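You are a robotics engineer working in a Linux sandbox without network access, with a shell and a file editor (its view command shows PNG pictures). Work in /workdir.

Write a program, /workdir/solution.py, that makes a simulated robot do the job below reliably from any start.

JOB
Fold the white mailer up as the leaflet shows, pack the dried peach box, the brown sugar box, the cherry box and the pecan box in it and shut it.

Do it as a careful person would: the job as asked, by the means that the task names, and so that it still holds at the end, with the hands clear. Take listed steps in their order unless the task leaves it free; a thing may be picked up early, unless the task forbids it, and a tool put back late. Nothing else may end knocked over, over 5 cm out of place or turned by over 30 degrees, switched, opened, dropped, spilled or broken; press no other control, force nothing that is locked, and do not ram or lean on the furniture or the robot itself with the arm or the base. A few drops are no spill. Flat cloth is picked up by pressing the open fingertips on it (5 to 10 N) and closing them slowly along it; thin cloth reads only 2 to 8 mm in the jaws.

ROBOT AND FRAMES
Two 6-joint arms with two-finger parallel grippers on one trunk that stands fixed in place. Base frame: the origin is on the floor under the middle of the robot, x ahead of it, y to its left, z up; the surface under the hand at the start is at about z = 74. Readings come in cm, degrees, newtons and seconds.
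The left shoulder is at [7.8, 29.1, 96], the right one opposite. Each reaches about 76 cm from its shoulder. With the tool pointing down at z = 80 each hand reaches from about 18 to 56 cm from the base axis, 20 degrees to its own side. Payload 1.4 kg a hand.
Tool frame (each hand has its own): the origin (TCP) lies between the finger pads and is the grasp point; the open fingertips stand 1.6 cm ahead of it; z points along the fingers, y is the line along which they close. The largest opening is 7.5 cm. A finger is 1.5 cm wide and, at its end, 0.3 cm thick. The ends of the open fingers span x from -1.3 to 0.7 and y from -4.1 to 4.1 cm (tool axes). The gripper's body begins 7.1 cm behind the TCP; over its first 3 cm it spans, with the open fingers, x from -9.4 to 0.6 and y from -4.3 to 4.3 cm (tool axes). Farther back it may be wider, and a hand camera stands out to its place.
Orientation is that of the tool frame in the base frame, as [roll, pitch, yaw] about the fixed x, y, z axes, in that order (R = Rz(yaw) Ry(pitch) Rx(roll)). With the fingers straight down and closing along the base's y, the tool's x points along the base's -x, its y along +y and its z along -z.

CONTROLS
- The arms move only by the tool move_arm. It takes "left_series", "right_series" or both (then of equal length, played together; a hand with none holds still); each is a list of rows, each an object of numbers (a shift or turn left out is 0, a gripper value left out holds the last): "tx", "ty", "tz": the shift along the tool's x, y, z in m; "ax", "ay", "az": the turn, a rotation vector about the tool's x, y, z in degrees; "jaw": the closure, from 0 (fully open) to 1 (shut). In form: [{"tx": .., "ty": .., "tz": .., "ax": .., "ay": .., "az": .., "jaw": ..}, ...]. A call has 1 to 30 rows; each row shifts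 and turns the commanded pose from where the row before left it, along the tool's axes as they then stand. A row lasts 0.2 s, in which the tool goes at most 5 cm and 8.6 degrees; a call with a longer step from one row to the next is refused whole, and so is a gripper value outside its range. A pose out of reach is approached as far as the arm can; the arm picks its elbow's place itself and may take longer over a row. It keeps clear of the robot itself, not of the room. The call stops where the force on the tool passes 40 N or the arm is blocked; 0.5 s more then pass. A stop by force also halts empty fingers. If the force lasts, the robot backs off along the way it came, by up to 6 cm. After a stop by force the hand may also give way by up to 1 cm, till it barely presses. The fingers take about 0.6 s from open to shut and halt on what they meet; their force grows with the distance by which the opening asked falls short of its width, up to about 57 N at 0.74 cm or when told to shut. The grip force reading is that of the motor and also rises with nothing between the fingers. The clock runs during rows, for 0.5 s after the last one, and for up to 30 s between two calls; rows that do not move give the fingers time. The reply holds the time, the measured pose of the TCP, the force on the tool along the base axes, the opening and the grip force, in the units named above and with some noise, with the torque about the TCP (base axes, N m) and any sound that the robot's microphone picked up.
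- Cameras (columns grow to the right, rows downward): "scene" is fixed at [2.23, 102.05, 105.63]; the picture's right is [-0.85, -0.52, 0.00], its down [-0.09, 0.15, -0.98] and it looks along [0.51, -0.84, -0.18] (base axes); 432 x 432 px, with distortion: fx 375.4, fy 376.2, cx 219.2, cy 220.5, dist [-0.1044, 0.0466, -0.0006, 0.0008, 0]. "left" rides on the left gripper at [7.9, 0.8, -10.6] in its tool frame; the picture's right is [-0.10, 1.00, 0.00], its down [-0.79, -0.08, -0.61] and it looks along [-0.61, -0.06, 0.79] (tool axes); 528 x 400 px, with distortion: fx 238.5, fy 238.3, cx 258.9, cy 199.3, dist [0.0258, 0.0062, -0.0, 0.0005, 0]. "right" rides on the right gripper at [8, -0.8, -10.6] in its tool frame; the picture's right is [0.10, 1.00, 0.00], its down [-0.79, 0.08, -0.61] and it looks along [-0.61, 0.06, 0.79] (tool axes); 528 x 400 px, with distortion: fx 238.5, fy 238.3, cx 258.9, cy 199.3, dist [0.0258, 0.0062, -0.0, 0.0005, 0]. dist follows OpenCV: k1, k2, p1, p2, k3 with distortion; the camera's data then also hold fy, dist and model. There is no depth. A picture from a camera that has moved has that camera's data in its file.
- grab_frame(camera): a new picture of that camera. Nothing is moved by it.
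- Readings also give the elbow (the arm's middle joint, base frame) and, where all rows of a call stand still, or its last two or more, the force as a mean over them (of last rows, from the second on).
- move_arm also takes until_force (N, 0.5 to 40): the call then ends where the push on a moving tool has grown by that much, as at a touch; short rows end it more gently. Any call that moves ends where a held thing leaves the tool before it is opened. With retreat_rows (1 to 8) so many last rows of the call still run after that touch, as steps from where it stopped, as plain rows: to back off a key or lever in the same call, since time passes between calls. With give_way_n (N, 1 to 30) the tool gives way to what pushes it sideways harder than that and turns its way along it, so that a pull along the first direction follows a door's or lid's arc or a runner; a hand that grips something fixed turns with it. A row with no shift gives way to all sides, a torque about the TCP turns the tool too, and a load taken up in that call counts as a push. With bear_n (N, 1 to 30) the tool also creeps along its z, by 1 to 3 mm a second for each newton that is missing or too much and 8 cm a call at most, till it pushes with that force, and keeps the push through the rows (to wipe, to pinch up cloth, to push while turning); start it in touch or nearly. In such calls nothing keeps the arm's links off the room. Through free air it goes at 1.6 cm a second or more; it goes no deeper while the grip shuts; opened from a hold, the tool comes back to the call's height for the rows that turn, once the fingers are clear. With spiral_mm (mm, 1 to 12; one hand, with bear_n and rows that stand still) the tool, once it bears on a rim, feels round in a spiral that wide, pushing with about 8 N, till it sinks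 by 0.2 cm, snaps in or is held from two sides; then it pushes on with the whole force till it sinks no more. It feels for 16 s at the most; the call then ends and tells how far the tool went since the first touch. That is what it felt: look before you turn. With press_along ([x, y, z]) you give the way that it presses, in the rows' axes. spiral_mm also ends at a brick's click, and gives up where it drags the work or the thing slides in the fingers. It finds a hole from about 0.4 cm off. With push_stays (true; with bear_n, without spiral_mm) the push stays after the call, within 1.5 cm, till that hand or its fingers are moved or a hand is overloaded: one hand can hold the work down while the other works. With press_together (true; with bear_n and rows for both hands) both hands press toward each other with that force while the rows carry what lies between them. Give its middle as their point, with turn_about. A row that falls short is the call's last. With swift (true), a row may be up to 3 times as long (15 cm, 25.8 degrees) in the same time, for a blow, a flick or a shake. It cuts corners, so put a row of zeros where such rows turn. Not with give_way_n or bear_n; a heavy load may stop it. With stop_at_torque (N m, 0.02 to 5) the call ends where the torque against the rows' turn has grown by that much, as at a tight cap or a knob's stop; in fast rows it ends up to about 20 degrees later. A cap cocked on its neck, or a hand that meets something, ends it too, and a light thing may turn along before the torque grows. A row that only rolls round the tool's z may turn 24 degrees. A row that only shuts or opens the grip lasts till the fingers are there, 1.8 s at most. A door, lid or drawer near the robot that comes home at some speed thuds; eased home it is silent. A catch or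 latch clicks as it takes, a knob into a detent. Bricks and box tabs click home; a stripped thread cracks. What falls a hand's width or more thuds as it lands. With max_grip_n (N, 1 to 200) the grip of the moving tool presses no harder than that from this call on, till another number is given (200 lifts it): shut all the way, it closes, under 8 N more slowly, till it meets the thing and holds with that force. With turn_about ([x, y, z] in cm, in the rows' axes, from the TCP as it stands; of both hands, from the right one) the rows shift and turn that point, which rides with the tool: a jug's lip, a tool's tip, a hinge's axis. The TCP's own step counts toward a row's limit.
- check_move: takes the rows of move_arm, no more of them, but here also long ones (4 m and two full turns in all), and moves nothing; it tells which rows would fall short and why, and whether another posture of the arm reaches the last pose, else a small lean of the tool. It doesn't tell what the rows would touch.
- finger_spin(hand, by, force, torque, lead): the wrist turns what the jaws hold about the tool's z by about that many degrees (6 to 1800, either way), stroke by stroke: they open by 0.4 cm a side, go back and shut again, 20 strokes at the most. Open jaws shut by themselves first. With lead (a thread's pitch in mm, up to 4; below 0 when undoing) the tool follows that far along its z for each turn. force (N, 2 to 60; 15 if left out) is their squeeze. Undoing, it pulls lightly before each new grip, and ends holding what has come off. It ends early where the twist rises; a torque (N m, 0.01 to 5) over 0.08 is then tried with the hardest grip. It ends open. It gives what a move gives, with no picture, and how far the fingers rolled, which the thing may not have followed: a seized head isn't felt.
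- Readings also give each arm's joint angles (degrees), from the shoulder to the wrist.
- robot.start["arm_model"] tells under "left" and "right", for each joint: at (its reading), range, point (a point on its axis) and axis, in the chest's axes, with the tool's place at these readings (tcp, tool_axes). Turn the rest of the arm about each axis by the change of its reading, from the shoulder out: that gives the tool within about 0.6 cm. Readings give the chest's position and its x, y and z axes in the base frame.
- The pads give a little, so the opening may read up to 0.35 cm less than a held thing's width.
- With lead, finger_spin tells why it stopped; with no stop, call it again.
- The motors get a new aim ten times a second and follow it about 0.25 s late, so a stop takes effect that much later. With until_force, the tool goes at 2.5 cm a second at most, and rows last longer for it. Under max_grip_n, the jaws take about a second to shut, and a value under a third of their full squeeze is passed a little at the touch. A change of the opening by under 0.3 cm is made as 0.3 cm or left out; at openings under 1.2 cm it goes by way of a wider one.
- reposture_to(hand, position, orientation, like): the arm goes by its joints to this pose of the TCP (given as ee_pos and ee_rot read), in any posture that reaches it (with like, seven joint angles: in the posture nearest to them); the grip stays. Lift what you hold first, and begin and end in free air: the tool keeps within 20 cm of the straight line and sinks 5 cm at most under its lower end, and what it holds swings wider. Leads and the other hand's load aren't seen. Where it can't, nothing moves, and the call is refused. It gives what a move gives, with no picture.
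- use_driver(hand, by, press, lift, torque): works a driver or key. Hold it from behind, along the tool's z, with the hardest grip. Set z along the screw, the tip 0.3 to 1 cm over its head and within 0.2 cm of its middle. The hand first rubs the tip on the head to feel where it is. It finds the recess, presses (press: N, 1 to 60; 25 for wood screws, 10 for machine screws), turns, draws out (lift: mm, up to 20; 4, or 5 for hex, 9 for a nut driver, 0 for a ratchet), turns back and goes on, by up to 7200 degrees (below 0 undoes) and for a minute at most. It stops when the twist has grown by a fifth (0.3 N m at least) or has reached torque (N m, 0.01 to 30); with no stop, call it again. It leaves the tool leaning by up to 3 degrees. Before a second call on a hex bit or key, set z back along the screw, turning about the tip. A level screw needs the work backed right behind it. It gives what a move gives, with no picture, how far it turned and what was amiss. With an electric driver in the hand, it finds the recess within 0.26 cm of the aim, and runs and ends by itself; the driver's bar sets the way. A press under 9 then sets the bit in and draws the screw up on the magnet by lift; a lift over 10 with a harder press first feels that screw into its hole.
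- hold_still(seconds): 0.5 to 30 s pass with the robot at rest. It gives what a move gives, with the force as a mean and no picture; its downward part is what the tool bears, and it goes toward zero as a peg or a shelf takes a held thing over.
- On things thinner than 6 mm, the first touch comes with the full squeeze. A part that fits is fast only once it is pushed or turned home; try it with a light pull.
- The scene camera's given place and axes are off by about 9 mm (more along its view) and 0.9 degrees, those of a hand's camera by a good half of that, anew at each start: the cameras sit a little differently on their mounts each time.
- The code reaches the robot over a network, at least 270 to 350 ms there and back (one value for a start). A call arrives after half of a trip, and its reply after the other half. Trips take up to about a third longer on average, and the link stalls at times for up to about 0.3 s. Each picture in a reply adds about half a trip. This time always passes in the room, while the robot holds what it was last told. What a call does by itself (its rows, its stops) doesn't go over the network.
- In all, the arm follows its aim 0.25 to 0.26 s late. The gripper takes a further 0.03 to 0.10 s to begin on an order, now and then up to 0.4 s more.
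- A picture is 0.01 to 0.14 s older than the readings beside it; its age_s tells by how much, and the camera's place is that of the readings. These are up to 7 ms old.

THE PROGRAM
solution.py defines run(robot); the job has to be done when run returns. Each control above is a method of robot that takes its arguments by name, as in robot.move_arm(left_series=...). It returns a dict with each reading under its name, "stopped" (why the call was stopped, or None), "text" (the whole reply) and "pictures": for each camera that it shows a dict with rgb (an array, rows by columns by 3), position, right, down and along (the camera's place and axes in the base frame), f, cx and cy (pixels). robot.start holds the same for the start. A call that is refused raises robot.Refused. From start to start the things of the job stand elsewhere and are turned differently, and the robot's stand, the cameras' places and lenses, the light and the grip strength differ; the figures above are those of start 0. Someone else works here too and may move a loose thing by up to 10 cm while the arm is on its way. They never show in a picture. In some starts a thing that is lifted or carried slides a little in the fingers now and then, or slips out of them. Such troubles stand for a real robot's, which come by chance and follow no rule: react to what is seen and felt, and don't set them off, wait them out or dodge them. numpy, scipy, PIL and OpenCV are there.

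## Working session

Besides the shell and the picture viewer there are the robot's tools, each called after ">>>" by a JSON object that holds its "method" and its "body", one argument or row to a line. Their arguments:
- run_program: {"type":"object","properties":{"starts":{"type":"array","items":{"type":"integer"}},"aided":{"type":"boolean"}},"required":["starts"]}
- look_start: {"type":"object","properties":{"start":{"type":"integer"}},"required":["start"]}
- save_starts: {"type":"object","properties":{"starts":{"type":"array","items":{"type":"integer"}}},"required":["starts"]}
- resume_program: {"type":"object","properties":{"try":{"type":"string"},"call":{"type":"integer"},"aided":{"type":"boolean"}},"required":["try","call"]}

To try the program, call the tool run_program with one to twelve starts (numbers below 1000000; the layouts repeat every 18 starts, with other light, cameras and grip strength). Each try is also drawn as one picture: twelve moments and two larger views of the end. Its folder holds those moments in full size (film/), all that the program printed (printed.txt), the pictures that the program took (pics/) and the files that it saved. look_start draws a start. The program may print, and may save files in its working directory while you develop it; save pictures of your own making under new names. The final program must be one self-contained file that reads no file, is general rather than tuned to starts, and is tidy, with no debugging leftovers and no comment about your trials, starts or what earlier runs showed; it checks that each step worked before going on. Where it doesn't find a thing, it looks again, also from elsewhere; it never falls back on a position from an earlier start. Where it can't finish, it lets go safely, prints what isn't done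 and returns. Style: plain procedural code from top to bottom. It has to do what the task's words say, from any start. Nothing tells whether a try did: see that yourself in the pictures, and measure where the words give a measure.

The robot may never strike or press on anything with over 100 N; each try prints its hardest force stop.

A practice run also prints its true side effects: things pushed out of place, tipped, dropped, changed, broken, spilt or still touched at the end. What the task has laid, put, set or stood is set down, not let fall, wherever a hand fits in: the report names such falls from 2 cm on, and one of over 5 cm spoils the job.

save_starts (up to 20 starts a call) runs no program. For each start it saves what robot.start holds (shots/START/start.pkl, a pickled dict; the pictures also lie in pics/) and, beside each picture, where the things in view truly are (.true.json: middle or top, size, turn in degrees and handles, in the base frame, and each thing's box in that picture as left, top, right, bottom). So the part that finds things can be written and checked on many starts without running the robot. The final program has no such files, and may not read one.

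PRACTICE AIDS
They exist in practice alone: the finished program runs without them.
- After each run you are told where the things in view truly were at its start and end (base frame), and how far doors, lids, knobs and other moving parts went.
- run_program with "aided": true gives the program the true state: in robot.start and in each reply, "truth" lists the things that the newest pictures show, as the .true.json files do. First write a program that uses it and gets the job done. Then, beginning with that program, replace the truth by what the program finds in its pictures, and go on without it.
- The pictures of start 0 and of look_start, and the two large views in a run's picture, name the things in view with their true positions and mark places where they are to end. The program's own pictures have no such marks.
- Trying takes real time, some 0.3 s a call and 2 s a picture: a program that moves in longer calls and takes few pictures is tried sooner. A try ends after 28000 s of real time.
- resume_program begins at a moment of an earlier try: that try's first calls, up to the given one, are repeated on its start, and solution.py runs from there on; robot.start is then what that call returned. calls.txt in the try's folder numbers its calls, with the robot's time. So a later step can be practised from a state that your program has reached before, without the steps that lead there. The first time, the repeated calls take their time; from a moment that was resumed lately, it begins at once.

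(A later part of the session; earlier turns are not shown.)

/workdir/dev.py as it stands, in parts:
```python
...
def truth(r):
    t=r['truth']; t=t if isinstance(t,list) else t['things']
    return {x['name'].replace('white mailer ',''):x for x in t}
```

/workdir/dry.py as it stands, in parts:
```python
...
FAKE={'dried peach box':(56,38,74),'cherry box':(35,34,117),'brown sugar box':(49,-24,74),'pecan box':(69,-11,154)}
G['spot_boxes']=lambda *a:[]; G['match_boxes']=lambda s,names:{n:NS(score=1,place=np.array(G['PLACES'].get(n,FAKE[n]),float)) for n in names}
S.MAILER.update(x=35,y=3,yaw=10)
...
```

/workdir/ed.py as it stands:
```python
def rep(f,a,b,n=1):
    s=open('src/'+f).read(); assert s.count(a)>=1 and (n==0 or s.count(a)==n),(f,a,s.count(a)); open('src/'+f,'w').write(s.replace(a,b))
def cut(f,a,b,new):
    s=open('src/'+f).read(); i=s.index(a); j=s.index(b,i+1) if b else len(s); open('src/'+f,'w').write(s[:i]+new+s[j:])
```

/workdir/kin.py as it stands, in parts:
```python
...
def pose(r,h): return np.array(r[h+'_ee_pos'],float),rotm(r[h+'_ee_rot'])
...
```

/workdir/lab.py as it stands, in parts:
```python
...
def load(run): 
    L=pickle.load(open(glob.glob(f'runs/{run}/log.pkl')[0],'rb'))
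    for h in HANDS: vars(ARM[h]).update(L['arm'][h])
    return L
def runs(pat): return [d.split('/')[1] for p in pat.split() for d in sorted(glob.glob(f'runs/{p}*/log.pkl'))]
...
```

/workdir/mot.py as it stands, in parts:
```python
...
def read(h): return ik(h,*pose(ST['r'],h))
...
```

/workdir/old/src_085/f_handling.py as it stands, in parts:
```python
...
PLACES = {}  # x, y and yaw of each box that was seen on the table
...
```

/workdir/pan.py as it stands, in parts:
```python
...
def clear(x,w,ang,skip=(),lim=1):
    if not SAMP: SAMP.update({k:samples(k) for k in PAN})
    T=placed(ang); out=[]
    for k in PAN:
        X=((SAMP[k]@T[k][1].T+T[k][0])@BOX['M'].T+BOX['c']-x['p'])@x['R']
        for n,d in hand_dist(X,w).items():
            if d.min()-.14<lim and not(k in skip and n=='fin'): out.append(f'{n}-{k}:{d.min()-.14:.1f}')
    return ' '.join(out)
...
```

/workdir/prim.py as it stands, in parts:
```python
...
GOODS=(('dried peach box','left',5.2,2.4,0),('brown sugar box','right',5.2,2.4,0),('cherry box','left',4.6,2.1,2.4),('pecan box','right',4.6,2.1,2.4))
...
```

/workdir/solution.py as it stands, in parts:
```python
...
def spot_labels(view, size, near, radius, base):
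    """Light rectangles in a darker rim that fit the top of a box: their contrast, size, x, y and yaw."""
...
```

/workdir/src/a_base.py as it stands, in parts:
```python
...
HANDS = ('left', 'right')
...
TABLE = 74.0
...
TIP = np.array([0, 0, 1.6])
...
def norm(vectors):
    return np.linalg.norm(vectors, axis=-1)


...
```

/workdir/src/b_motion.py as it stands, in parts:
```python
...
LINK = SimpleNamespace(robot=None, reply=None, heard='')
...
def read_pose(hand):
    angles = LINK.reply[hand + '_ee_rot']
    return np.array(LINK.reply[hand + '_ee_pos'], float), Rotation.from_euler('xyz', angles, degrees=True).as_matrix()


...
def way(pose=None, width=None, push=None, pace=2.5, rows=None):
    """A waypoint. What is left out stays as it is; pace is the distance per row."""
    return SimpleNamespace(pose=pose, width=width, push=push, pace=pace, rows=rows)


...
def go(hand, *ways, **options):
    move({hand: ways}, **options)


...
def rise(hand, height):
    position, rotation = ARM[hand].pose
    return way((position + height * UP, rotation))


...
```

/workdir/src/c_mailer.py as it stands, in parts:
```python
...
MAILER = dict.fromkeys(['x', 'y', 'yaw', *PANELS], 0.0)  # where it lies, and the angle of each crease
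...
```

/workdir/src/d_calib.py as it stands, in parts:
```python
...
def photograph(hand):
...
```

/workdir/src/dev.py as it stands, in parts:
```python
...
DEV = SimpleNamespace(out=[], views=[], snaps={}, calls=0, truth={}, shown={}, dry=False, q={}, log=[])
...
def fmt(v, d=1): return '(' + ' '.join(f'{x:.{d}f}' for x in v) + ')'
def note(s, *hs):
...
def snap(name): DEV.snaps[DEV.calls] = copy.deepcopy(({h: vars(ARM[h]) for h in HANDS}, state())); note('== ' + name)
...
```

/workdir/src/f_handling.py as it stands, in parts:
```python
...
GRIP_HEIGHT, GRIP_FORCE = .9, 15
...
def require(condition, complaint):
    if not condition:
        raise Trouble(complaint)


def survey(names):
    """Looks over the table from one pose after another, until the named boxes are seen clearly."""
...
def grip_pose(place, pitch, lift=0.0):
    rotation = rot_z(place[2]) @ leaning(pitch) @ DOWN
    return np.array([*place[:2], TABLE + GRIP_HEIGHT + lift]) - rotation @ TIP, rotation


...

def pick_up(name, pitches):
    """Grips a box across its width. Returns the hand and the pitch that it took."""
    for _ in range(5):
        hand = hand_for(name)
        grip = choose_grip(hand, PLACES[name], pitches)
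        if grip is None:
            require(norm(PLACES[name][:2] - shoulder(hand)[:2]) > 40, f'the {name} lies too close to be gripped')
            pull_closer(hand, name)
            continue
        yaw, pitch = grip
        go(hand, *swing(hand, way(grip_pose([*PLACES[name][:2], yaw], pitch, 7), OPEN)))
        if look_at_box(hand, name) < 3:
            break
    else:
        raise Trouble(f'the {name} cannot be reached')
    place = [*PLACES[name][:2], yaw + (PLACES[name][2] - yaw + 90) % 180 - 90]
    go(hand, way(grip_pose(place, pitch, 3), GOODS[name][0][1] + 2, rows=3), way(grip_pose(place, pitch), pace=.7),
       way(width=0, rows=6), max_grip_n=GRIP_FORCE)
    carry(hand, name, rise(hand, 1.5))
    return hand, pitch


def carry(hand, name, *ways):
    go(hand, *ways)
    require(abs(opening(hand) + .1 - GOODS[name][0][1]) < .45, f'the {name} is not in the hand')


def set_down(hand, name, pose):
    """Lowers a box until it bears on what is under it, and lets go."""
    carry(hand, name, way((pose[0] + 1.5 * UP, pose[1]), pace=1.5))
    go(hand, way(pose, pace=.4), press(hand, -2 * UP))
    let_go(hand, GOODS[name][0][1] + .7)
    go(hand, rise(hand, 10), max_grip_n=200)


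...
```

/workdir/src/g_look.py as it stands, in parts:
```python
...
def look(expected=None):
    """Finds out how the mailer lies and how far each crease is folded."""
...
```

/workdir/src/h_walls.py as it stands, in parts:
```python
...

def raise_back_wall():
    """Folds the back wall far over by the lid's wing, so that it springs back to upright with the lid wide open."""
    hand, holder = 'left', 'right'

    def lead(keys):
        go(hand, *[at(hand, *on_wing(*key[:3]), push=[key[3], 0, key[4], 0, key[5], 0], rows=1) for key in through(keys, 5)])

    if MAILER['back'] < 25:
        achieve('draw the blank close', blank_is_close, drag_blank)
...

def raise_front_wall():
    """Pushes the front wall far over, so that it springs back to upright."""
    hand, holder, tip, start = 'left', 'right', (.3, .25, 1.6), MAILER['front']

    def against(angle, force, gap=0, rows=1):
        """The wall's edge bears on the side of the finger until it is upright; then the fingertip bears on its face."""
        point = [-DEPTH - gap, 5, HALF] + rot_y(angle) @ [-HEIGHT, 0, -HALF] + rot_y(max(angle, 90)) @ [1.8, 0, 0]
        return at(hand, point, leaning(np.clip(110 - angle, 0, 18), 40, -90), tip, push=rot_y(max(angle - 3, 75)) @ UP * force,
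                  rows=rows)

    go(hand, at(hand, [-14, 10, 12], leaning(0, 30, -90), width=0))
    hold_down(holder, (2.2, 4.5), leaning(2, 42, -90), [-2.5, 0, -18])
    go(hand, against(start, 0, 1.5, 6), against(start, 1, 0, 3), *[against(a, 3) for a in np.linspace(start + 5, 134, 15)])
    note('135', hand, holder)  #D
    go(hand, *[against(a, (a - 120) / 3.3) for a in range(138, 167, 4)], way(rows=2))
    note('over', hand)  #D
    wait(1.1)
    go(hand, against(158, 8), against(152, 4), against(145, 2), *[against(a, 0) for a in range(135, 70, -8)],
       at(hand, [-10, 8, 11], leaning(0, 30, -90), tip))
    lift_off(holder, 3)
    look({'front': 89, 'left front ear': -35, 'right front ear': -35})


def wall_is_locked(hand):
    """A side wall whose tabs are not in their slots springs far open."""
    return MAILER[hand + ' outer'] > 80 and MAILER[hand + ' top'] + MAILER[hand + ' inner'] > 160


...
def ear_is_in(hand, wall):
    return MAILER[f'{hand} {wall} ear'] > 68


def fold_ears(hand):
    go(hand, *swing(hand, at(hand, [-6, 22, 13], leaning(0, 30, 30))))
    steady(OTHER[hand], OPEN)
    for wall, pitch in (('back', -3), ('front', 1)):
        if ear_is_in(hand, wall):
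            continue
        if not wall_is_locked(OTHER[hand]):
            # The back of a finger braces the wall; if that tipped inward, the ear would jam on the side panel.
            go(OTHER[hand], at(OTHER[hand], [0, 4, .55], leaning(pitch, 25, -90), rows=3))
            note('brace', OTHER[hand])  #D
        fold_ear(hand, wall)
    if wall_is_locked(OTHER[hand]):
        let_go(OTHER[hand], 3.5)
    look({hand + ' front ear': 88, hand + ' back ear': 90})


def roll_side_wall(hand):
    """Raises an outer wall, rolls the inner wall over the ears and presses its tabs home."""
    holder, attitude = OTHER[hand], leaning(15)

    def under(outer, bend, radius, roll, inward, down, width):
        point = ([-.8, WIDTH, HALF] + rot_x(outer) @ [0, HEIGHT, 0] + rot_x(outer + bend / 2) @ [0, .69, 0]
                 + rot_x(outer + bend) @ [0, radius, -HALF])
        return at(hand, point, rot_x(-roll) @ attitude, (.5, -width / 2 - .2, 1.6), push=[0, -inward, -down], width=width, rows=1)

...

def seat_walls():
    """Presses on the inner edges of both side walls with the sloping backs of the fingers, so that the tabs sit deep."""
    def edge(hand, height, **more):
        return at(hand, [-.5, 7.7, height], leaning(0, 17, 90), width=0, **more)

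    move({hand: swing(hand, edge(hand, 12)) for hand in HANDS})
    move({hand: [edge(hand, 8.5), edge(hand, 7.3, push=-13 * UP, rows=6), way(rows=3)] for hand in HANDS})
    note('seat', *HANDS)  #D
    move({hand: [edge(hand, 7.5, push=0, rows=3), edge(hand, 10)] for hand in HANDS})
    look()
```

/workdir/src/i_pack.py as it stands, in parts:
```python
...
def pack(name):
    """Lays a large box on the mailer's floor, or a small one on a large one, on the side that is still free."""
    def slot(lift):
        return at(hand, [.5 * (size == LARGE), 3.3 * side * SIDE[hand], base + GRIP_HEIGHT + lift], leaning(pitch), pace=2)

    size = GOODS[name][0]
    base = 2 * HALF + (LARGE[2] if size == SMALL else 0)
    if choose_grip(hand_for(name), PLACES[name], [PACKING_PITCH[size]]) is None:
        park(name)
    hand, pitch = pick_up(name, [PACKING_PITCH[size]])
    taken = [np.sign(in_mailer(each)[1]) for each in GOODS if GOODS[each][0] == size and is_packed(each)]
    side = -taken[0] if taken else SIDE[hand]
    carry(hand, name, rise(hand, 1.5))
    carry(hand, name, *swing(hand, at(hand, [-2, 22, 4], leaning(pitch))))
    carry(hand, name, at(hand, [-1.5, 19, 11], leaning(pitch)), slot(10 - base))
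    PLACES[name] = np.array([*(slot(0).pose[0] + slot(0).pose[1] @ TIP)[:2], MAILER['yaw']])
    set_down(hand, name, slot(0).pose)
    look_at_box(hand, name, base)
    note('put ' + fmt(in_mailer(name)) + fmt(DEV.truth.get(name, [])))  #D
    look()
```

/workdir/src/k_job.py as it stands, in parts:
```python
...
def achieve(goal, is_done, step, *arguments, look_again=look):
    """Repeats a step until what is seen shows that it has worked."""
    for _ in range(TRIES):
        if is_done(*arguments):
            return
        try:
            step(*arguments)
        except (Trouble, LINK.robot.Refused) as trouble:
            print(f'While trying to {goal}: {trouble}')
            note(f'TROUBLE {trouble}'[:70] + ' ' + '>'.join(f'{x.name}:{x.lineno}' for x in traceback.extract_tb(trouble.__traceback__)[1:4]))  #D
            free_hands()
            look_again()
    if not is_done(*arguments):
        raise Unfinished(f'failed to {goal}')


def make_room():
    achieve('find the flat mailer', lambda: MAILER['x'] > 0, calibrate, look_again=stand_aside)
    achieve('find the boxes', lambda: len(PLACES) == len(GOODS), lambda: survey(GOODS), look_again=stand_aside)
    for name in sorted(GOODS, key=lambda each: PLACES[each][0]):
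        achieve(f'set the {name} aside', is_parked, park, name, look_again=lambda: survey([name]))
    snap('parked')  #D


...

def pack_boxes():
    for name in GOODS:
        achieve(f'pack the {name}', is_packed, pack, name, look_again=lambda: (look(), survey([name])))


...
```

```bash
cd /workdir; export OMP_NUM_THREADS=1; cat > t.py <<'E'
from ed import *
s=open('src/h_walls.py').read(); i=s.index('def seat_walls'); seat=s[i:]; s=s[:i].rstrip('\n')+'''
    if all(map(wall_is_locked, HANDS)):
        seat_walls()


'''
s=s.replace('def roll_side_wall',seat+'def roll_side_wall'); open('src/h_walls.py','w').write(s)
E
python3 t.py; cat > jump.py <<'E'
from lab import *
import sys
for run in runs(sys.argv[1]):
    L=pickle.load(open(f'runs/{run}/calls.pkl','rb')); last={}; o=[]; held={}
    for e in L['log']:
        r=e[2]
        if 'left_ee_pos' not in r: continue
        for k,v in e[3].items():
            if k.endswith('box'):
                v=np.array(v); h=min(HANDS,key=lambda h:norm(r[h+'_ee_pos']-v[:3])); d=norm(r[h+'_ee_pos']-v[:3])
                if k in last and norm(v[:2]-last[k][0][:2])>1.5 and min(d,last[k][1])>4: o.append(f'{e[0]}:{k[:3]}{fmt(v[:2]-last[k][0][:2],0)}d{last[k][1]:.0f}')
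                if d<3.5 and 4<r[h+'_width']<5.3:
                    LINK.reply=r; p,R=read_pose(h); rel=(v[:3]-p)@R; held.setdefault(k,rel)
                    if norm(rel-held[k])>.5: o.append(f'{e[0]}:slide{k[:3]}{fmt(rel-held[k])}t{v[4]:.0f}'); held[k]=rel
                else: held.pop(k,0)
                last[k]=v,d
    print(run,*o)
E
python3 jump.py "085 086 088"
```

```text
085_start0 77:bro(-14 -1)d11 309:slideche(-0.1 -0.3 0.4)t1 333:slidepec(0.1 -0.4 0.3)t0 346:dri(-10 -0)d8 346:bro(-10 -0)d8 346:che(-10 -0)d7 346:pec(-10 -0)d7 358:dri(2 -1)d19 358:bro(3 -1)d19 358:che(2 -1)d18 358:pec(2 -1)d18 359:dri(4 -0)d18 359:bro(4 -0)d17 359:che(4 -0)d16 359:pec(4 -0)d16 360:dri(4 0)d16 360:bro(4 0)d15 360:che(4 0)d14 360:pec(4 0)d13 361:dri(2 0)d13 361:bro(2 0)d13 361:che(2 0)d11 361:pec(2 0)d11 368:dri(-2 -1)d18 368:bro(-3 -1)d17 368:che(-2 -1)d16 368:pec(-3 -1)d15
085_start10 62:slidebro(-0.1 0.7 0.0)t1 75:slidepec(-0.2 1.2 0.1)t1
085_start15 80:bro(-14 -4)d11 90:slidebro(0.3 0.2 0.5)t3 271:slidedri(-0.1 0.5 0.2)t1 347:slidebro(-0.1 -0.5 0.2)t1 389:slidepec(-0.2 -0.5 0.3)t1 405:dri(-10 0)d8 405:bro(-10 0)d8 405:che(-10 0)d7 405:pec(-10 0)d7 417:dri(2 -0)d19 417:bro(2 -0)d20 417:che(2 -1)d18 417:pec(2 -0)d19 418:dri(4 -0)d18 418:bro(4 -0)d18 418:che(4 -0)d16 418:pec(4 -0)d16 419:dri(4 0)d16 419:bro(4 0)d15 419:che(4 0)d14 419:pec(4 0)d13 420:dri(2 0)d14 420:bro(2 0)d13 420:che(2 0)d12 420:pec(2 0)d11 427:bro(-2 -0)d17 427:pec(-2 -0)d15
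085_start5 61:slideche(-0.1 -0.5 -0.0)t1 87:slidedri(-0.2 -1.0 0.5)t1 267:slidedri(0.1 1.1 0.2)t2 268:slidedri(-0.2 0.6 0.5)t5 288:slidebro(0.1 -1.0 0.1)t0 289:slidebro(-0.3 -0.6 0.2)t0 309:slideche(-0.1 0.9 -0.1)t0 310:slideche(-0.3 0.4 0.2)t1 330:slidepec(-1.0 -0.0 0.0)t1 331:slidepec(-0.2 -0.5 0.1)t1 347:dri(-10 -0)d7 347:bro(-10 -0)d8 347:che(-10 -0)d6 347:pec(-10 -0)d7 359:dri(2 -1)d19 359:bro(2 -1)d19 359:che(2 -1)d18 359:pec(2 -1)d18 360:dri(4 -0)d17 360:bro(4 -1)d18 360:che(4 -0)d16 360:pec(4 -0)d16 361:dri(4 -0)d16 361:bro(4 -0)d16 361:che(4 -0)d14 361:pec(4 -0)d14 362:dri(2 0)d14 362:bro(2 0)d14 362:che(2 0)d12 362:pec(2 0)d12 369:dri(-2 -1)d19 369:bro(-3 -1)d18 369:che(-2 -1)d17 369:pec(-3 -0)d15
085_start7 76:slidepec(0.4 -0.4 -0.0)t1 339:slidepec(0.1 0.5 0.3)t1 355:dri(-10 -0)d8 355:bro(-10 -0)d8 355:che(-10 -0)d7 355:pec(-10 -0)d7 367:dri(2 -0)d19 367:bro(3 -0)d20 367:che(2 -0)d18 367:pec(2 -0)d19 368:dri(4 -0)d17 368:bro(4 -0)d18 368:che(4 -0)d16 368:pec(4 -0)d16 369:dri(4 0)d15 369:bro(4 0)d15 369:che(4 0)d13 369:pec(4 0)d13 370:dri(2 0)d13 370:bro(2 0)d13 370:che(2 0)d11 370:pec(2 0)d11 377:dri(-2 -1)d19 377:bro(-3 -1)d17 377:che(-2 -1)d17 377:pec(-3 -1)d15
085_start8 62:slideche(-0.4 -0.4 0.5)t1 78:slidepec(0.3 -0.4 0.2)t0 86:bro(-13 -1)d11 109:bro(6 -0)d8 300:slidedri(0.3 0.7 -0.1)t1 302:slidedri(-0.3 0.4 0.2)t2 342:slideche(-0.2 0.6 0.0)t0 380:dri(-10 -0)d8 380:bro(-10 -0)d8 380:che(-10 -0)d6 380:pec(-10 -0)d8 392:dri(2 -0)d19 392:bro(2 -0)d20 392:che(2 -0)d17 392:pec(2 -0)d19 393:dri(4 -0)d17 393:bro(4 -0)d18 393:che(4 -0)d15 393:pec(4 -0)d16 394:dri(4 -0)d16 394:bro(4 0)d15 394:che(4 0)d13 394:pec(4 0)d13 395:dri(2 0)d14 395:bro(2 0)d13 395:che(2 0)d12 395:pec(2 0)d11 402:dri(-2 -1)d19 402:bro(-4 -1)d17 402:che(-2 -1)d17 402:pec(-4 -1)d15 418:dri(-2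 -0)d9 418:bro(-2 -0)d11 418:che(-2 -0)d8 418:pec(-2 -0)d10
086_start10 62:slidebro(-0.1 0.8 0.1)t1 75:slidepec(-0.2 1.2 0.0)t1 291:slidebro(0.2 -1.1 0.1)t0 292:slidebro(-0.3 -0.6 0.4)t0 333:slidepec(0.1 -1.0 0.2)t0 334:slidepec(-0.3 -0.5 0.4)t0 350:dri(-10 0)d8 350:bro(-9 1)d8 350:che(-10 0)d7 350:pec(-9 1)d6 362:dri(2 -0)d19 362:bro(2 -0)d20 362:che(2 -0)d18 362:pec(2 -0)d18 363:dri(4 -0)d18 363:bro(4 -0)d18 363:che(4 -0)d16 363:pec(4 -0)d16 364:dri(4 0)d15 364:bro(4 0)d16 364:che(3 0)d13 364:pec(4 0)d14 365:dri(2 0)d13 365:bro(2 0)d14 365:che(2 0)d11 365:pec(2 0)d12 372:dri(-3 -1)d18 372:bro(-4 -1)d18 372:che(-3 -1)d16 372:pec(-4 -1)d16
086_start11 262:slidedri(0.0 0.6 0.1)t1 282:slidebro(-0.2 -0.4 0.2)t1 303:slideche(0.2 0.5 0.1)t0 324:slidepec(0.0 -0.6 0.1)t1 340:dri(-10 -0)d8 340:bro(-10 -0)d8 340:che(-10 -0)d7 340:pec(-10 -0)d7 352:dri(2 -1)d18 352:bro(2 -1)d20 352:che(2 -1)d17 352:pec(2 -1)d18 353:dri(4 -1)d17 353:bro(4 -1)d18 353:che(4 -0)d16 353:pec(4 -0)d16 354:dri(4 -0)d16 354:bro(4 -0)d16 354:che(4 0)d14 354:pec(4 0)d13 355:dri(2 0)d14 355:bro(2 0)d13 355:che(2 0)d12 355:pec(2 0)d11 362:dri(-3 -1)d17 362:bro(-4 -1)d17 362:che(-3 -1)d15 362:pec(-4 -1)d14
086_start12 74:slidepec(-0.2 0.0 0.8)t2 75:slidepec(-0.6 0.1 -0.1)t2 321:slidebro(-0.0 -0.9 0.1)t1 322:slidebro(-0.2 -0.5 0.2)t0 363:slidepec(-0.0 -0.9 0.0)t0 365:slidepec(-0.1 -0.5 0.2)t1 380:dri(-10 0)d8 380:bro(-9 1)d8 380:che(-10 1)d7 380:pec(-9 0)d7 392:dri(2 -1)d19 392:bro(3 -1)d20 392:che(2 -1)d18 392:pec(3 -1)d18 393:dri(4 -0)d18 393:bro(4 -0)d18 393:che(4 -0)d16 393:pec(4 -0)d16 394:dri(4 -0)d16 394:bro(4 -0)d16 394:che(4 -0)d14 394:pec(4 -0)d14 395:dri(2 1)d13 395:bro(2 1)d14 395:che(2 1)d11 395:pec(2 1)d12 402:dri(-4 -1)d18 402:bro(-5 -1)d17 402:che(-4 -1)d15 402:pec(-5 -1)d15
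086_start13 83:pec(-13 -3)d12 271:dri(-2 -7)d8 376:dri(-10 0)d8 376:bro(-10 0)d8 376:che(-10 0)d7 376:pec(-10 0)d7 388:dri(2 -0)d20 388:bro(2 -0)d20 388:che(2 -0)d18 388:pec(2 -0)d18 389:dri(5 -0)d18 389:bro(5 -0)d18 389:che(4 -0)d16 389:pec(4 -0)d16 390:dri(3 -0)d16 390:bro(3 -0)d15 390:che(4 -0)d14 390:pec(4 -0)d13 391:dri(2 0)d13 391:bro(2 0)d13 391:che(2 0)d11 391:pec(2 0)d11 398:dri(-3 -1)d18 398:bro(-4 -1)d17 398:che(-3 -1)d16 398:pec(-4 -1)d15
086_start14 56:slidepec(-0.5 0.3 -0.1)t1 243:slidedri(0.5 0.2 0.0)t1 246:slidedri(-0.2 0.5 0.2)t1 265:slidebro(0.4 -0.2 0.2)t0 285:slideche(0.2 0.5 0.1)t0 307:slidepec(0.3 -0.4 0.1)t1 323:dri(-10 0)d8 323:bro(-10 0)d8 323:che(-10 0)d7 323:pec(-10 0)d7 335:dri(2 -1)d19 335:bro(2 -1)d19 335:che(2 -1)d17 335:pec(2 -1)d18
086_start16 25:pec(4 8)d18 56:slidepec(-0.1 0.5 0.2)t1 102:slidebro(-0.2 0.5 0.1)t0 303:slidebro(-0.0 -0.9 -0.0)t0 345:slidepec(-0.1 -0.6 0.0)t0 362:dri(-10 0)d8 362:bro(-9 0)d8 362:che(-10 0)d7 362:pec(-9 0)d7 374:dri(2 -0)d19 374:bro(2 -0)d19 374:che(2 -0)d18 374:pec(2 -0)d18 375:dri(4 -0)d17 375:bro(4 -0)d18 375:che(4 -0)d16 375:pec(4 -0)d16 376:dri(4 0)d15 376:bro(4 0)d16 376:che(4 0)d13 376:pec(4 0)d14 377:dri(2 0)d13 377:bro(2 0)d13 377:che(2 0)d11 377:pec(2 0)d11 384:dri(-2 -1)d18 384:bro(-4 -1)d18 384:che(-2 -1)d16 384:pec(-4 -1)d15
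086_start17 53:slideche(0.1 -0.5 0.1)t1 66:slidepec(-0.4 -0.7 -0.0)t1
086_start2 54:slidepec(-0.0 0.5 0.0)t1 79:slidebro(-0.5 0.9 0.1)t0 275:slidedri(0.1 0.6 0.1)t0 277:slidedri(-0.3 0.5 0.1)t1 296:slidebro(0.0 -1.1 0.1)t1 297:slidebro(-0.5 -0.5 0.2)t1 317:slideche(0.0 0.6 0.7)t1 319:slideche(-0.2 0.4 0.2)t2 338:slidepec(-0.1 -1.0 -0.0)t0 339:slidepec(-0.5 -0.5 0.1)t1 355:dri(-10 0)d8 355:bro(-10 0)d8 355:che(-10 0)d7 355:pec(-10 0)d7 367:dri(2 -0)d18 367:bro(2 -0)d20 367:che(2 -0)d17 367:pec(2 -1)d19 368:dri(4 -0)d17 368:bro(5 -1)d18 368:che(4 -1)d16 368:pec(5 -0)d16 369:dri(4 -0)d16 369:bro(4 0)d16 369:che(4 0)d14 369:pec(4 -0)d14 370:dri(2 0)d14 370:bro(2 0)d14 370:che(2 0)d12 370:pec(2 0)d12 377:dri(-3 -1)d18 377:bro(-4 -1)d18 377:che(-3 -1)d16 377:pec(-4 -1)d15
086_start3 89:slideche(-0.3 -1.1 0.2)t1 91:slideche(-0.5 0.0 -0.4)t22
086_start4 56:slidebro(0.2 0.7 0.0)t0 69:slidedri(0.3 -0.5 0.0)t1 80:pec(-14 -2)d12 90:slidepec(0.3 0.7 0.1)t1 282:slidedri(0.2 0.5 0.0)t1 284:slidedri(-0.0 0.5 0.4)t1 303:slidebro(0.2 -0.7 0.1)t1 305:slidebro(-0.2 -0.5 0.2)t1 325:slideche(-0.5 0.3 0.4)t0 345:slidepec(0.1 -0.7 -0.1)t0 348:slidepec(-0.1 -0.4 0.3)t0 362:dri(-10 -0)d8 362:bro(-10 -0)d8 362:che(-10 -0)d7 362:pec(-10 -0)d7 374:dri(2 -0)d19 374:bro(2 -0)d19 374:che(2 -0)d18 374:pec(2 -0)d18 375:dri(4 -0)d18 375:bro(4 -0)d18 375:che(4 -0)d16 375:pec(4 -0)d16 376:dri(4 0)d16 376:bro(4 0)d16 376:che(4 0)d14 376:pec(4 0)d14 377:dri(2 0)d14 377:bro(2 0)d13 377:che(2 0)d12 377:pec(2 0)d11 384:dri(-3 -1)d18 384:bro(-4 -1)d18 384:che(-3 -1)d16 384:pec(-4 -1)d15
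086_start6 57:slideche(-0.5 -0.4 0.0)t1 80:pec(-13 -4)d12 90:slidepec(-0.2 -0.7 -0.1)t1 285:slidedri(-0.7 0.6 0.4)t2 286:slidedri(-0.2 0.5 0.3)t2 307:slidebro(0.3 0.6 0.1)t0 327:slideche(-0.1 0.9 0.1)t0 328:slideche(-0.2 0.5 0.3)t0 348:slidepec(-0.2 0.5 0.2)t0 349:slidepec(0.3 0.4 0.2)t1 365:dri(-10 -1)d8 365:bro(-10 -1)d8 365:che(-10 -1)d6 365:pec(-10 -1)d7 377:dri(2 -0)d19 377:bro(2 -0)d20 377:che(2 -0)d18 377:pec(2 -0)d19 378:dri(4 -0)d18 378:bro(4 -0)d18 378:che(4 -0)d16 378:pec(4 -0)d16 379:dri(4 -0)d16 379:bro(4 0)d15 379:che(4 0)d14 379:pec(4 0)d13 380:dri(2 0)d14 380:bro(2 0)d13 380:che(2 0)d12 380:pec(2 0)d11 387:dri(-4 -1)d17 387:bro(-4 -1)d16 387:che(-3 -1)d15 387:pec(-4 -1)d14
086_start9 286:slidedri(0.5 0.2 0.3)t0 329:slideche(0.3 0.4 0.1)t1 352:slidepec(0.1 0.4 0.4)t0 365:dri(-10 -0)d8 365:bro(-10 -0)d8 365:che(-10 -0)d7 365:pec(-10 -1)d7 377:dri(2 -0)d18 377:bro(2 -0)d20 377:che(2 -0)d17 377:pec(2 -0)d19 378:dri(5 -0)d17 378:bro(5 -0)d18 378:che(5 -0)d16 378:pec(5 -0)d16 379:dri(3 0)d15 379:bro(3 0)d15 379:che(3 0)d14 379:pec(3 0)d13 380:dri(2 0)d13 380:bro(2 0)d12 380:che(2 0)d11 380:pec(2 0)d11 387:dri(-4 -1)d17 387:bro(-5 -1)d16 387:che(-4 -1)d15 387:pec(-5 -1)d14
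088_start14 87:slidepec(-0.5 0.2 -0.1)t1 417:slidedri(0.5 0.2 0.0)t1 423:slidedri(-0.2 0.5 0.2)t1 455:slidebro(0.5 -0.3 0.3)t1 489:slideche(0.1 0.6 0.2)t0 527:slidepec(0.3 -0.4 0.2)t1 554:dri(-10 0)d8 554:bro(-10 0)d8 554:che(-10 0)d6 554:pec(-10 0)d7 574:dri(2 -1)d19 574:bro(3 -1)d19 574:che(2 -1)d17 574:pec(3 -1)d18 576:dri(4 -1)d17 576:bro(5 -0)d18 576:che(4 -0)d15 576:pec(5 -0)d16 578:dri(4 0)d16 578:bro(4 0)d16 578:che(4 0)d14 578:pec(4 0)d13 580:dri(2 1)d14 580:bro(1 1)d13 580:che(2 1)d12 580:pec(1 1)d11 594:dri(-4 -0)d17 594:bro(-4 -1)d17 594:che(-4 -0)d15 594:pec(-4 -0)d14
088_start17 81:slideche(0.1 0.0 0.7)t1 83:slideche(-0.1 -0.6 -0.1)t1 109:slidepec(0.0 -0.5 0.0)t2 435:slidedri(0.2 0.9 0.1)t1 439:slidedri(-0.1 0.5 0.1)t1 473:slidebro(0.6 0.6 -0.0)t1 507:slideche(0.3 0.7 0.0)t0 543:slidepec(-0.2 0.6 0.1)t1 545:slidepec(0.3 0.5 0.6)t1 572:dri(-10 -0)d8 572:bro(-10 -0)d9 572:che(-10 -0)d6 572:pec(-10 -0)d8 592:dri(2 -1)d18 592:bro(2 -1)d20 592:che(2 -1)d17 592:pec(2 -1)d19 594:dri(4 -1)d18 594:bro(5 -1)d18 594:che(4 -1)d16 594:pec(5 -1)d16 596:dri(4 -0)d16 596:bro(4 -0)d15 596:che(4 0)d14 596:pec(4 0)d13 598:dri(2 1)d14 598:bro(2 1)d12 598:che(2 1)d12 598:pec(2 1)d10 612:dri(-3 -0)d17 612:bro(-4 -0)d16 612:che(-3 -0)d15 612:pec(-4 -0)d14
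088_start18 107:slideche(0.3 0.5 0.0)t1 127:bro(-14 -1)d11 521:slidebro(0.1 -0.5 0.2)t0 616:dri(-10 0)d8 616:bro(-10 0)d8 616:che(-10 0)d7 616:pec(-10 0)d7 636:dri(2 -1)d19 636:bro(2 -1)d20 636:che(2 -1)d18 636:pec(2 -1)d18 638:dri(4 -0)d18 638:bro(4 -0)d18 638:che(4 -0)d16 638:pec(4 -0)d16 640:dri(4 -0)d15 640:bro(4 -0)d15 640:che(4 -0)d13 640:pec(4 -0)d13 642:dri(2 0)d13 642:bro(2 0)d13 642:che(2 0)d11 642:pec(2 0)d11 656:dri(-3 -1)d18 656:bro(-4 -1)d17 656:che(-3 -1)d16 656:pec(-4 -1)d15
088_start19 503:slidedri(-0.1 0.5 0.1)t1 529:bro(1 9)d9 586:slidebro(-0.1 -0.6 0.0)t1 592:slidebro(-0.4 -0.4 0.1)t0 658:slidepec(0.1 -0.8 0.1)t0 660:slidepec(-0.4 -0.3 0.0)t1 687:dri(-10 -0)d8 687:bro(-10 -0)d8 687:che(-10 -0)d7 687:pec(-10 -0)d7 707:dri(2 -0)d19 707:bro(2 -0)d20 707:che(2 -0)d18 707:pec(2 -1)d18 709:dri(4 -0)d18 709:bro(4 -0)d18 709:che(4 -0)d16 709:pec(4 -0)d16 711:dri(4 0)d16 711:bro(4 0)d16 711:che(4 0)d14 711:pec(4 0)d14 713:dri(2 0)d13 713:bro(2 0)d14 713:che(2 0)d11 713:pec(2 0)d11 727:dri(-2 -1)d18 727:bro(-4 -1)d18 727:che(-2 -1)d16 727:pec(-4 -1)d16
088_start20 131:slidebro(-0.6 1.0 0.0)t1 483:slidedri(0.0 0.7 0.1)t1 489:slidedri(-0.3 0.4 0.1)t1 519:slidebro(-0.0 -0.9 0.2)t1 521:slidebro(-0.5 -0.5 0.1)t0 555:slideche(-0.0 0.6 0.1)t0 591:slidepec(-0.1 -1.0 0.0)t0 593:slidepec(-0.3 -0.5 0.1)t1 620:dri(-10 0)d8 620:bro(-9 1)d8 620:che(-10 0)d7 620:pec(-9 0)d7 640:dri(2 -1)d19 640:bro(2 -1)d19 640:che(2 -1)d17 640:pec(2 -1)d18 642:dri(4 -1)d17 642:bro(4 -1)d18 642:che(4 -0)d16 642:pec(4 -0)d16 644:dri(4 -0)d16 644:bro(4 -0)d16 644:che(4 -0)d14 644:pec(4 -0)d14 646:dri(2 0)d14 646:bro(2 0)d14 646:che(2 0)d12 646:pec(2 0)d11 660:dri(-4 -1)d17 660:bro(-4 -1)d17 660:che(-3 -1)d15 660:pec(-4 -1)d15
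088_start22 87:slidebro(0.2 0.7 0.1)t1 111:slidedri(0.3 -0.5 0.0)t1 131:pec(-14 -2)d12 149:slidepec(0.3 0.6 0.1)t1 559:slidedri(0.2 0.5 0.1)t0 563:slidedri(0.0 0.5 0.3)t1 595:slidebro(0.1 -0.7 0.1)t1 599:slidebro(-0.3 -0.4 0.3)t2 633:slideche(-0.4 0.3 0.5)t1 667:slidepec(-0.0 -0.7 0.1)t0 673:slidepec(-0.2 -0.4 0.2)t0 696:dri(-10 0)d8 696:bro(-9 0)d8 696:che(-9 0)d6 696:pec(-9 0)d7 716:dri(2 -0)d18 716:bro(2 -0)d20 716:che(2 -0)d18 716:pec(2 -0)d18 718:dri(4 -0)d17 718:bro(4 -0)d18 718:che(4 -0)d16 718:pec(4 -0)d16 720:dri(4 0)d16 720:bro(4 0)d16 720:che(4 0)d14 720:pec(4 0)d14 722:dri(2 0)d14 722:bro(2 0)d14 722:che(2 0)d12 722:pec(2 0)d11 736:dri(-4 -1)d17 736:bro(-4 -1)d17 736:che(-4 -1)d15 736:pec(-4 -1)d15
088_start23 139:slidedri(-0.3 -1.2 0.6)t1 467:slidedri(0.1 1.1 0.3)t3 469:slidedri(-0.4 0.5 0.0)t2 503:slidebro(0.0 -1.1 0.1)t1 505:slidebro(-0.3 -0.5 0.2)t0 539:slideche(-0.1 1.0 0.1)t0 541:slideche(-0.2 0.6 0.1)t1 575:slidepec(-1.1 -0.1 0.5)t4 579:slidepec(-0.2 -0.5 0.1)t4 604:dri(-9 0)d7 604:bro(-9 0)d8 604:che(-9 0)d6 604:pec(-9 0)d7 624:dri(2 -1)d19 624:bro(2 -1)d20 624:che(2 -1)d18 624:pec(2 -1)d18 626:dri(4 -0)d17 626:bro(4 -0)d18 626:che(4 -0)d16 626:pec(4 -0)d16 628:dri(4 -0)d16 628:bro(4 -0)d16 628:che(4 0)d14 628:pec(4 -0)d14 630:dri(2 0)d14 630:bro(2 1)d14 630:che(2 0)d12 630:pec(2 1)d11 644:dri(-4 -1)d17 644:bro(-4 -1)d17 644:che(-4 -1)d15 644:pec(-4 -1)d15
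088_start24 91:slideche(-0.5 -0.3 0.1)t1 135:pec(-13 -4)d11 153:slidepec(-0.3 -0.7 0.1)t1 485:slidedri(-0.7 0.7 0.5)t2 487:slidedri(-0.2 0.4 0.3)t1 523:slidebro(0.3 0.7 0.0)t1 557:slideche(-0.1 1.0 0.1)t0 559:slideche(-0.2 0.3 0.3)t1 595:slidepec(0.3 0.7 0.3)t1 622:dri(-11 -0)d7 622:bro(-10 -0)d9 622:che(-11 -0)d6 622:pec(-10 -0)d8 642:dri(2 -1)d19 642:bro(2 -1)d20 642:che(2 -1)d18 642:pec(2 -1)d19 644:dri(4 -1)d18 644:bro(5 -0)d18 644:che(4 -0)d16 644:pec(4 -0)d16 646:dri(4 -0)d16 646:bro(4 -0)d15 646:che(4 -0)d14 646:pec(4 -0)d13 648:dri(2 0)d14 648:bro(2 0)d12 648:che(2 0)d12 648:pec(2 0)d10 662:dri(-4 -1)d17 662:bro(-5 -1)d16 662:che(-4 -1)d15 662:pec(-5 -1)d14
088_start25 143:slideche(0.3 -0.1 0.4)t0 547:slideche(0.1 0.1 0.6)t1 581:slidepec(0.2 0.5 0.7)t3 608:dri(-10 -0)d8 608:bro(-10 -0)d9 608:che(-10 -0)d7 608:pec(-10 -0)d7 628:dri(2 -1)d19 628:bro(2 -1)d20 628:che(2 -1)d17 628:pec(2 -1)d19 630:dri(4 -1)d17 630:bro(5 -1)d18 630:che(4 -1)d16 630:pec(4 -1)d16 632:dri(4 0)d16 632:bro(4 0)d15 632:che(4 0)d14 632:pec(4 0)d13 634:dri(2 0)d13 634:bro(2 0)d12 634:che(2 0)d12 634:pec(2 0)d10 648:dri(-4 -1)d17 648:bro(-4 -1)d17 648:che(-4 -1)d15 648:pec(-4 -1)d14
088_start26 83:slideche(-0.3 -0.4 0.1)t1 107:slidepec(0.2 -0.5 0.0)t1 127:bro(-14 -2)d11 475:slidedri(0.3 0.7 -0.0)t1 547:slideche(-0.2 0.6 0.1)t0 612:dri(-10 -0)d8 612:bro(-10 -0)d9 612:che(-10 -0)d6 612:pec(-9 -0)d8 632:dri(2 -0)d19 632:bro(2 -0)d21 632:che(2 -0)d17 632:pec(2 -0)d19 634:dri(5 -0)d17 634:bro(5 -0)d18 634:che(5 -0)d16 634:pec(5 -0)d16 636:dri(3 -0)d16 636:bro(3 -0)d15 636:che(3 -0)d14 636:pec(3 -0)d13 638:dri(2 0)d14 638:bro(2 0)d13 638:che(2 0)d12 638:pec(2 0)d11 652:dri(-4 -1)d17 652:bro(-4 -1)d16 652:che(-4 -1)d15 652:pec(-4 -1)d14
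088_start27 491:slidedri(0.4 0.1 0.2)t0 567:slideche(0.3 0.4 0.1)t1 599:slidepec(0.1 0.4 0.4)t1 626:dri(-11 -0)d8 626:bro(-11 -0)d9 626:che(-11 -0)d7 626:pec(-11 -0)d7 646:dri(2 -1)d19 646:bro(2 -1)d20 646:che(2 -1)d18 646:pec(2 -1)d19 648:dri(5 -0)d18 648:bro(5 -0)d18 648:che(4 -0)d16 648:pec(5 -0)d16 650:dri(4 -0)d16 650:bro(4 -0)d15 650:che(4 0)d14 650:pec(4 0)d13 652:dri(2 0)d14 652:bro(2 0)d12 652:che(2 0)d12 652:pec(2 0)d10 666:dri(-4 -1)d17 666:bro(-5 -1)d17 666:che(-4 -1)d15 666:pec(-5 -1)d14
088_start3 111:slideche(-0.3 -1.4 0.1)t1 463:slidedri(-0.3 1.4 0.4)t1 465:slidedri(-0.3 0.9 0.3)t1 535:slideche(0.4 1.5 0.1)t0 537:slideche(-0.3 0.8 0.3)t1 600:dri(-9 -0)d7 600:bro(-9 -0)d8 600:che(-9 -0)d6 600:pec(-9 -0)d7 620:dri(2 -1)d18 620:bro(2 -1)d20 620:che(2 -1)d17 620:pec(2 -1)d19 622:dri(4 -0)d18 622:bro(4 -0)d18 622:che(4 -0)d16 622:pec(4 -0)d16 624:dri(4 -0)d16 624:bro(4 -0)d15 624:che(4 -0)d14 624:pec(4 0)d13 626:dri(2 0)d15 626:bro(2 0)d13 626:che(2 0)d12 626:pec(2 0)d11 640:dri(-4 -0)d17 640:bro(-5 -1)d16 640:che(-4 -1)d15 640:pec(-5 -1)d14
```

```bash
cd /workdir; export OMP_NUM_THREADS=1; cat > t.py <<'E'
from ed import *
rep('f_handling.py','def pick_up(','''def grip_offset(hand, name):
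    """How far the middle of a held box is seen to lie from the fingertips."""
    view = photograph(hand)
    view.free[:] = 1
    position, rotation = view.hands[hand][0]
    tips = position + rotation @ TIP
    labels = spot_labels(view, GOODS[name][0], tips, 4.5, tips[2] - TABLE - GRIP_HEIGHT)
    note(f'held {name[:3]} ' + (f'{max(labels)[0]:.2f} ' + fmt((max(labels)[2:4] - tips[:2]) @ rotation[:2, :2]) if labels else 'none') + fmt((DEV.truth.get(name, tips)[:2] - tips[:2]) @ rotation[:2, :2]))  #D
    return np.r_[max(labels)[2:4] - tips[:2], 0] if labels else np.zeros(3)


def pick_up(''')
rep('f_handling.py','''    carry(hand, name, rise(hand, 1.5))
    return hand, pitch''','''    require(norm(grip_offset(hand, name)) < 1.5, f'the {name} is not gripped in its middle')
    carry(hand, name, rise(hand, 1.5))
    return hand, pitch''')
rep('f_handling.py','''    go(hand, way(grip_pose(place, pitch, 3), GOODS[name][0][1] + 2, rows=3), way(grip_pose(place, pitch), pace=.7),
       way(width=0, rows=6), max_grip_n=GRIP_FORCE)''','''    carry(hand, name, way(grip_pose(place, pitch, 3), GOODS[name][0][1] + 2, rows=3),
          way(grip_pose(place, pitch), pace=.7), way(width=0, rows=6), max_grip_n=GRIP_FORCE)''')
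rep('f_handling.py','''def carry(hand, name, *ways):
    go(hand, *ways)''','''def carry(hand, name, *ways, **options):
    """Moves a hand that is to hold a box at the end."""
    go(hand, *ways, **options)''')
rep('i_pack.py','''    set_down(hand, name, slot(0).pose)
''','''    slid = np.clip(grip_offset(hand, name), -1.5, 1.5) * [.7, 0, 0]
    carry(hand, name, way((slot(9.5 - base).pose[0] - slid, slot(0).pose[1]), rows=2))
    set_down(hand, name, (slot(0).pose[0] - slid, slot(0).pose[1]))
''')
rep('k_job.py','''            step(*arguments)
''','''            step(*arguments)
            require(is_done(*arguments), 'the pictures show that it has not worked')
''')
cut('k_job.py','def make_room','def pack_boxes','''def set_boxes_aside():
    PLACES.clear()
    achieve('find the boxes', lambda: len(PLACES) == len(GOODS), lambda: survey(GOODS), look_again=stand_aside)
    for name in sorted(GOODS, key=lambda each: PLACES[each][0]):
        achieve(f'set the {name} aside', is_parked, park, name, look_again=lambda: survey([name]))


def make_room():
    achieve('find the flat mailer', lambda: MAILER['x'] > 0, calibrate, look_again=stand_aside)
    set_boxes_aside()
    snap('parked')  #D


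def fold_mailer():
    def look_around():
        look()
        set_boxes_aside()

    steps = [('raise the back wall', back_wall_is_up, raise_back_wall),
             ('raise the front wall', front_wall_is_up, raise_front_wall)]
    for hand in HANDS:
        steps += [(f'fold the {hand} ears in', ears_are_in, fold_ears, hand),
                  (f'lock the {hand} wall', wall_is_locked, roll_side_wall, hand)]
    for step in steps:
        achieve(*step, look_again=look_around)


''')
rep('h_walls.py','def raise_back_wall','''def back_wall_is_up():
    return MAILER['back'] > 83


def raise_back_wall''')
rep('h_walls.py','def raise_front_wall','''def front_wall_is_up():
    return MAILER['front'] > 85 or ear_is_in('left', 'front')


def raise_front_wall''')
rep('h_walls.py','def fold_ears','''def ears_are_in(hand):
    return wall_is_locked(hand) or ear_is_in(hand, 'front') and ear_is_in(hand, 'back')


def fold_ears''')
rep('k_job.py','''        look()
        set_boxes_aside()
''','''        set_boxes_aside()
        look()
''')
E
python3 t.py; sed -i "s/G\['spot_boxes'\]=/G['grip_offset']=lambda *a:np.zeros(3); G['spot_boxes']=/" dry.py; sh mk.sh x0.py | grep -v FAR
```

```text
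The mailer is folded, packed and shut.
ARMS shut_mailer:1758>tuck_flap:1670>lead:1658 0.7 4
END real 9 cpu 9 686
```

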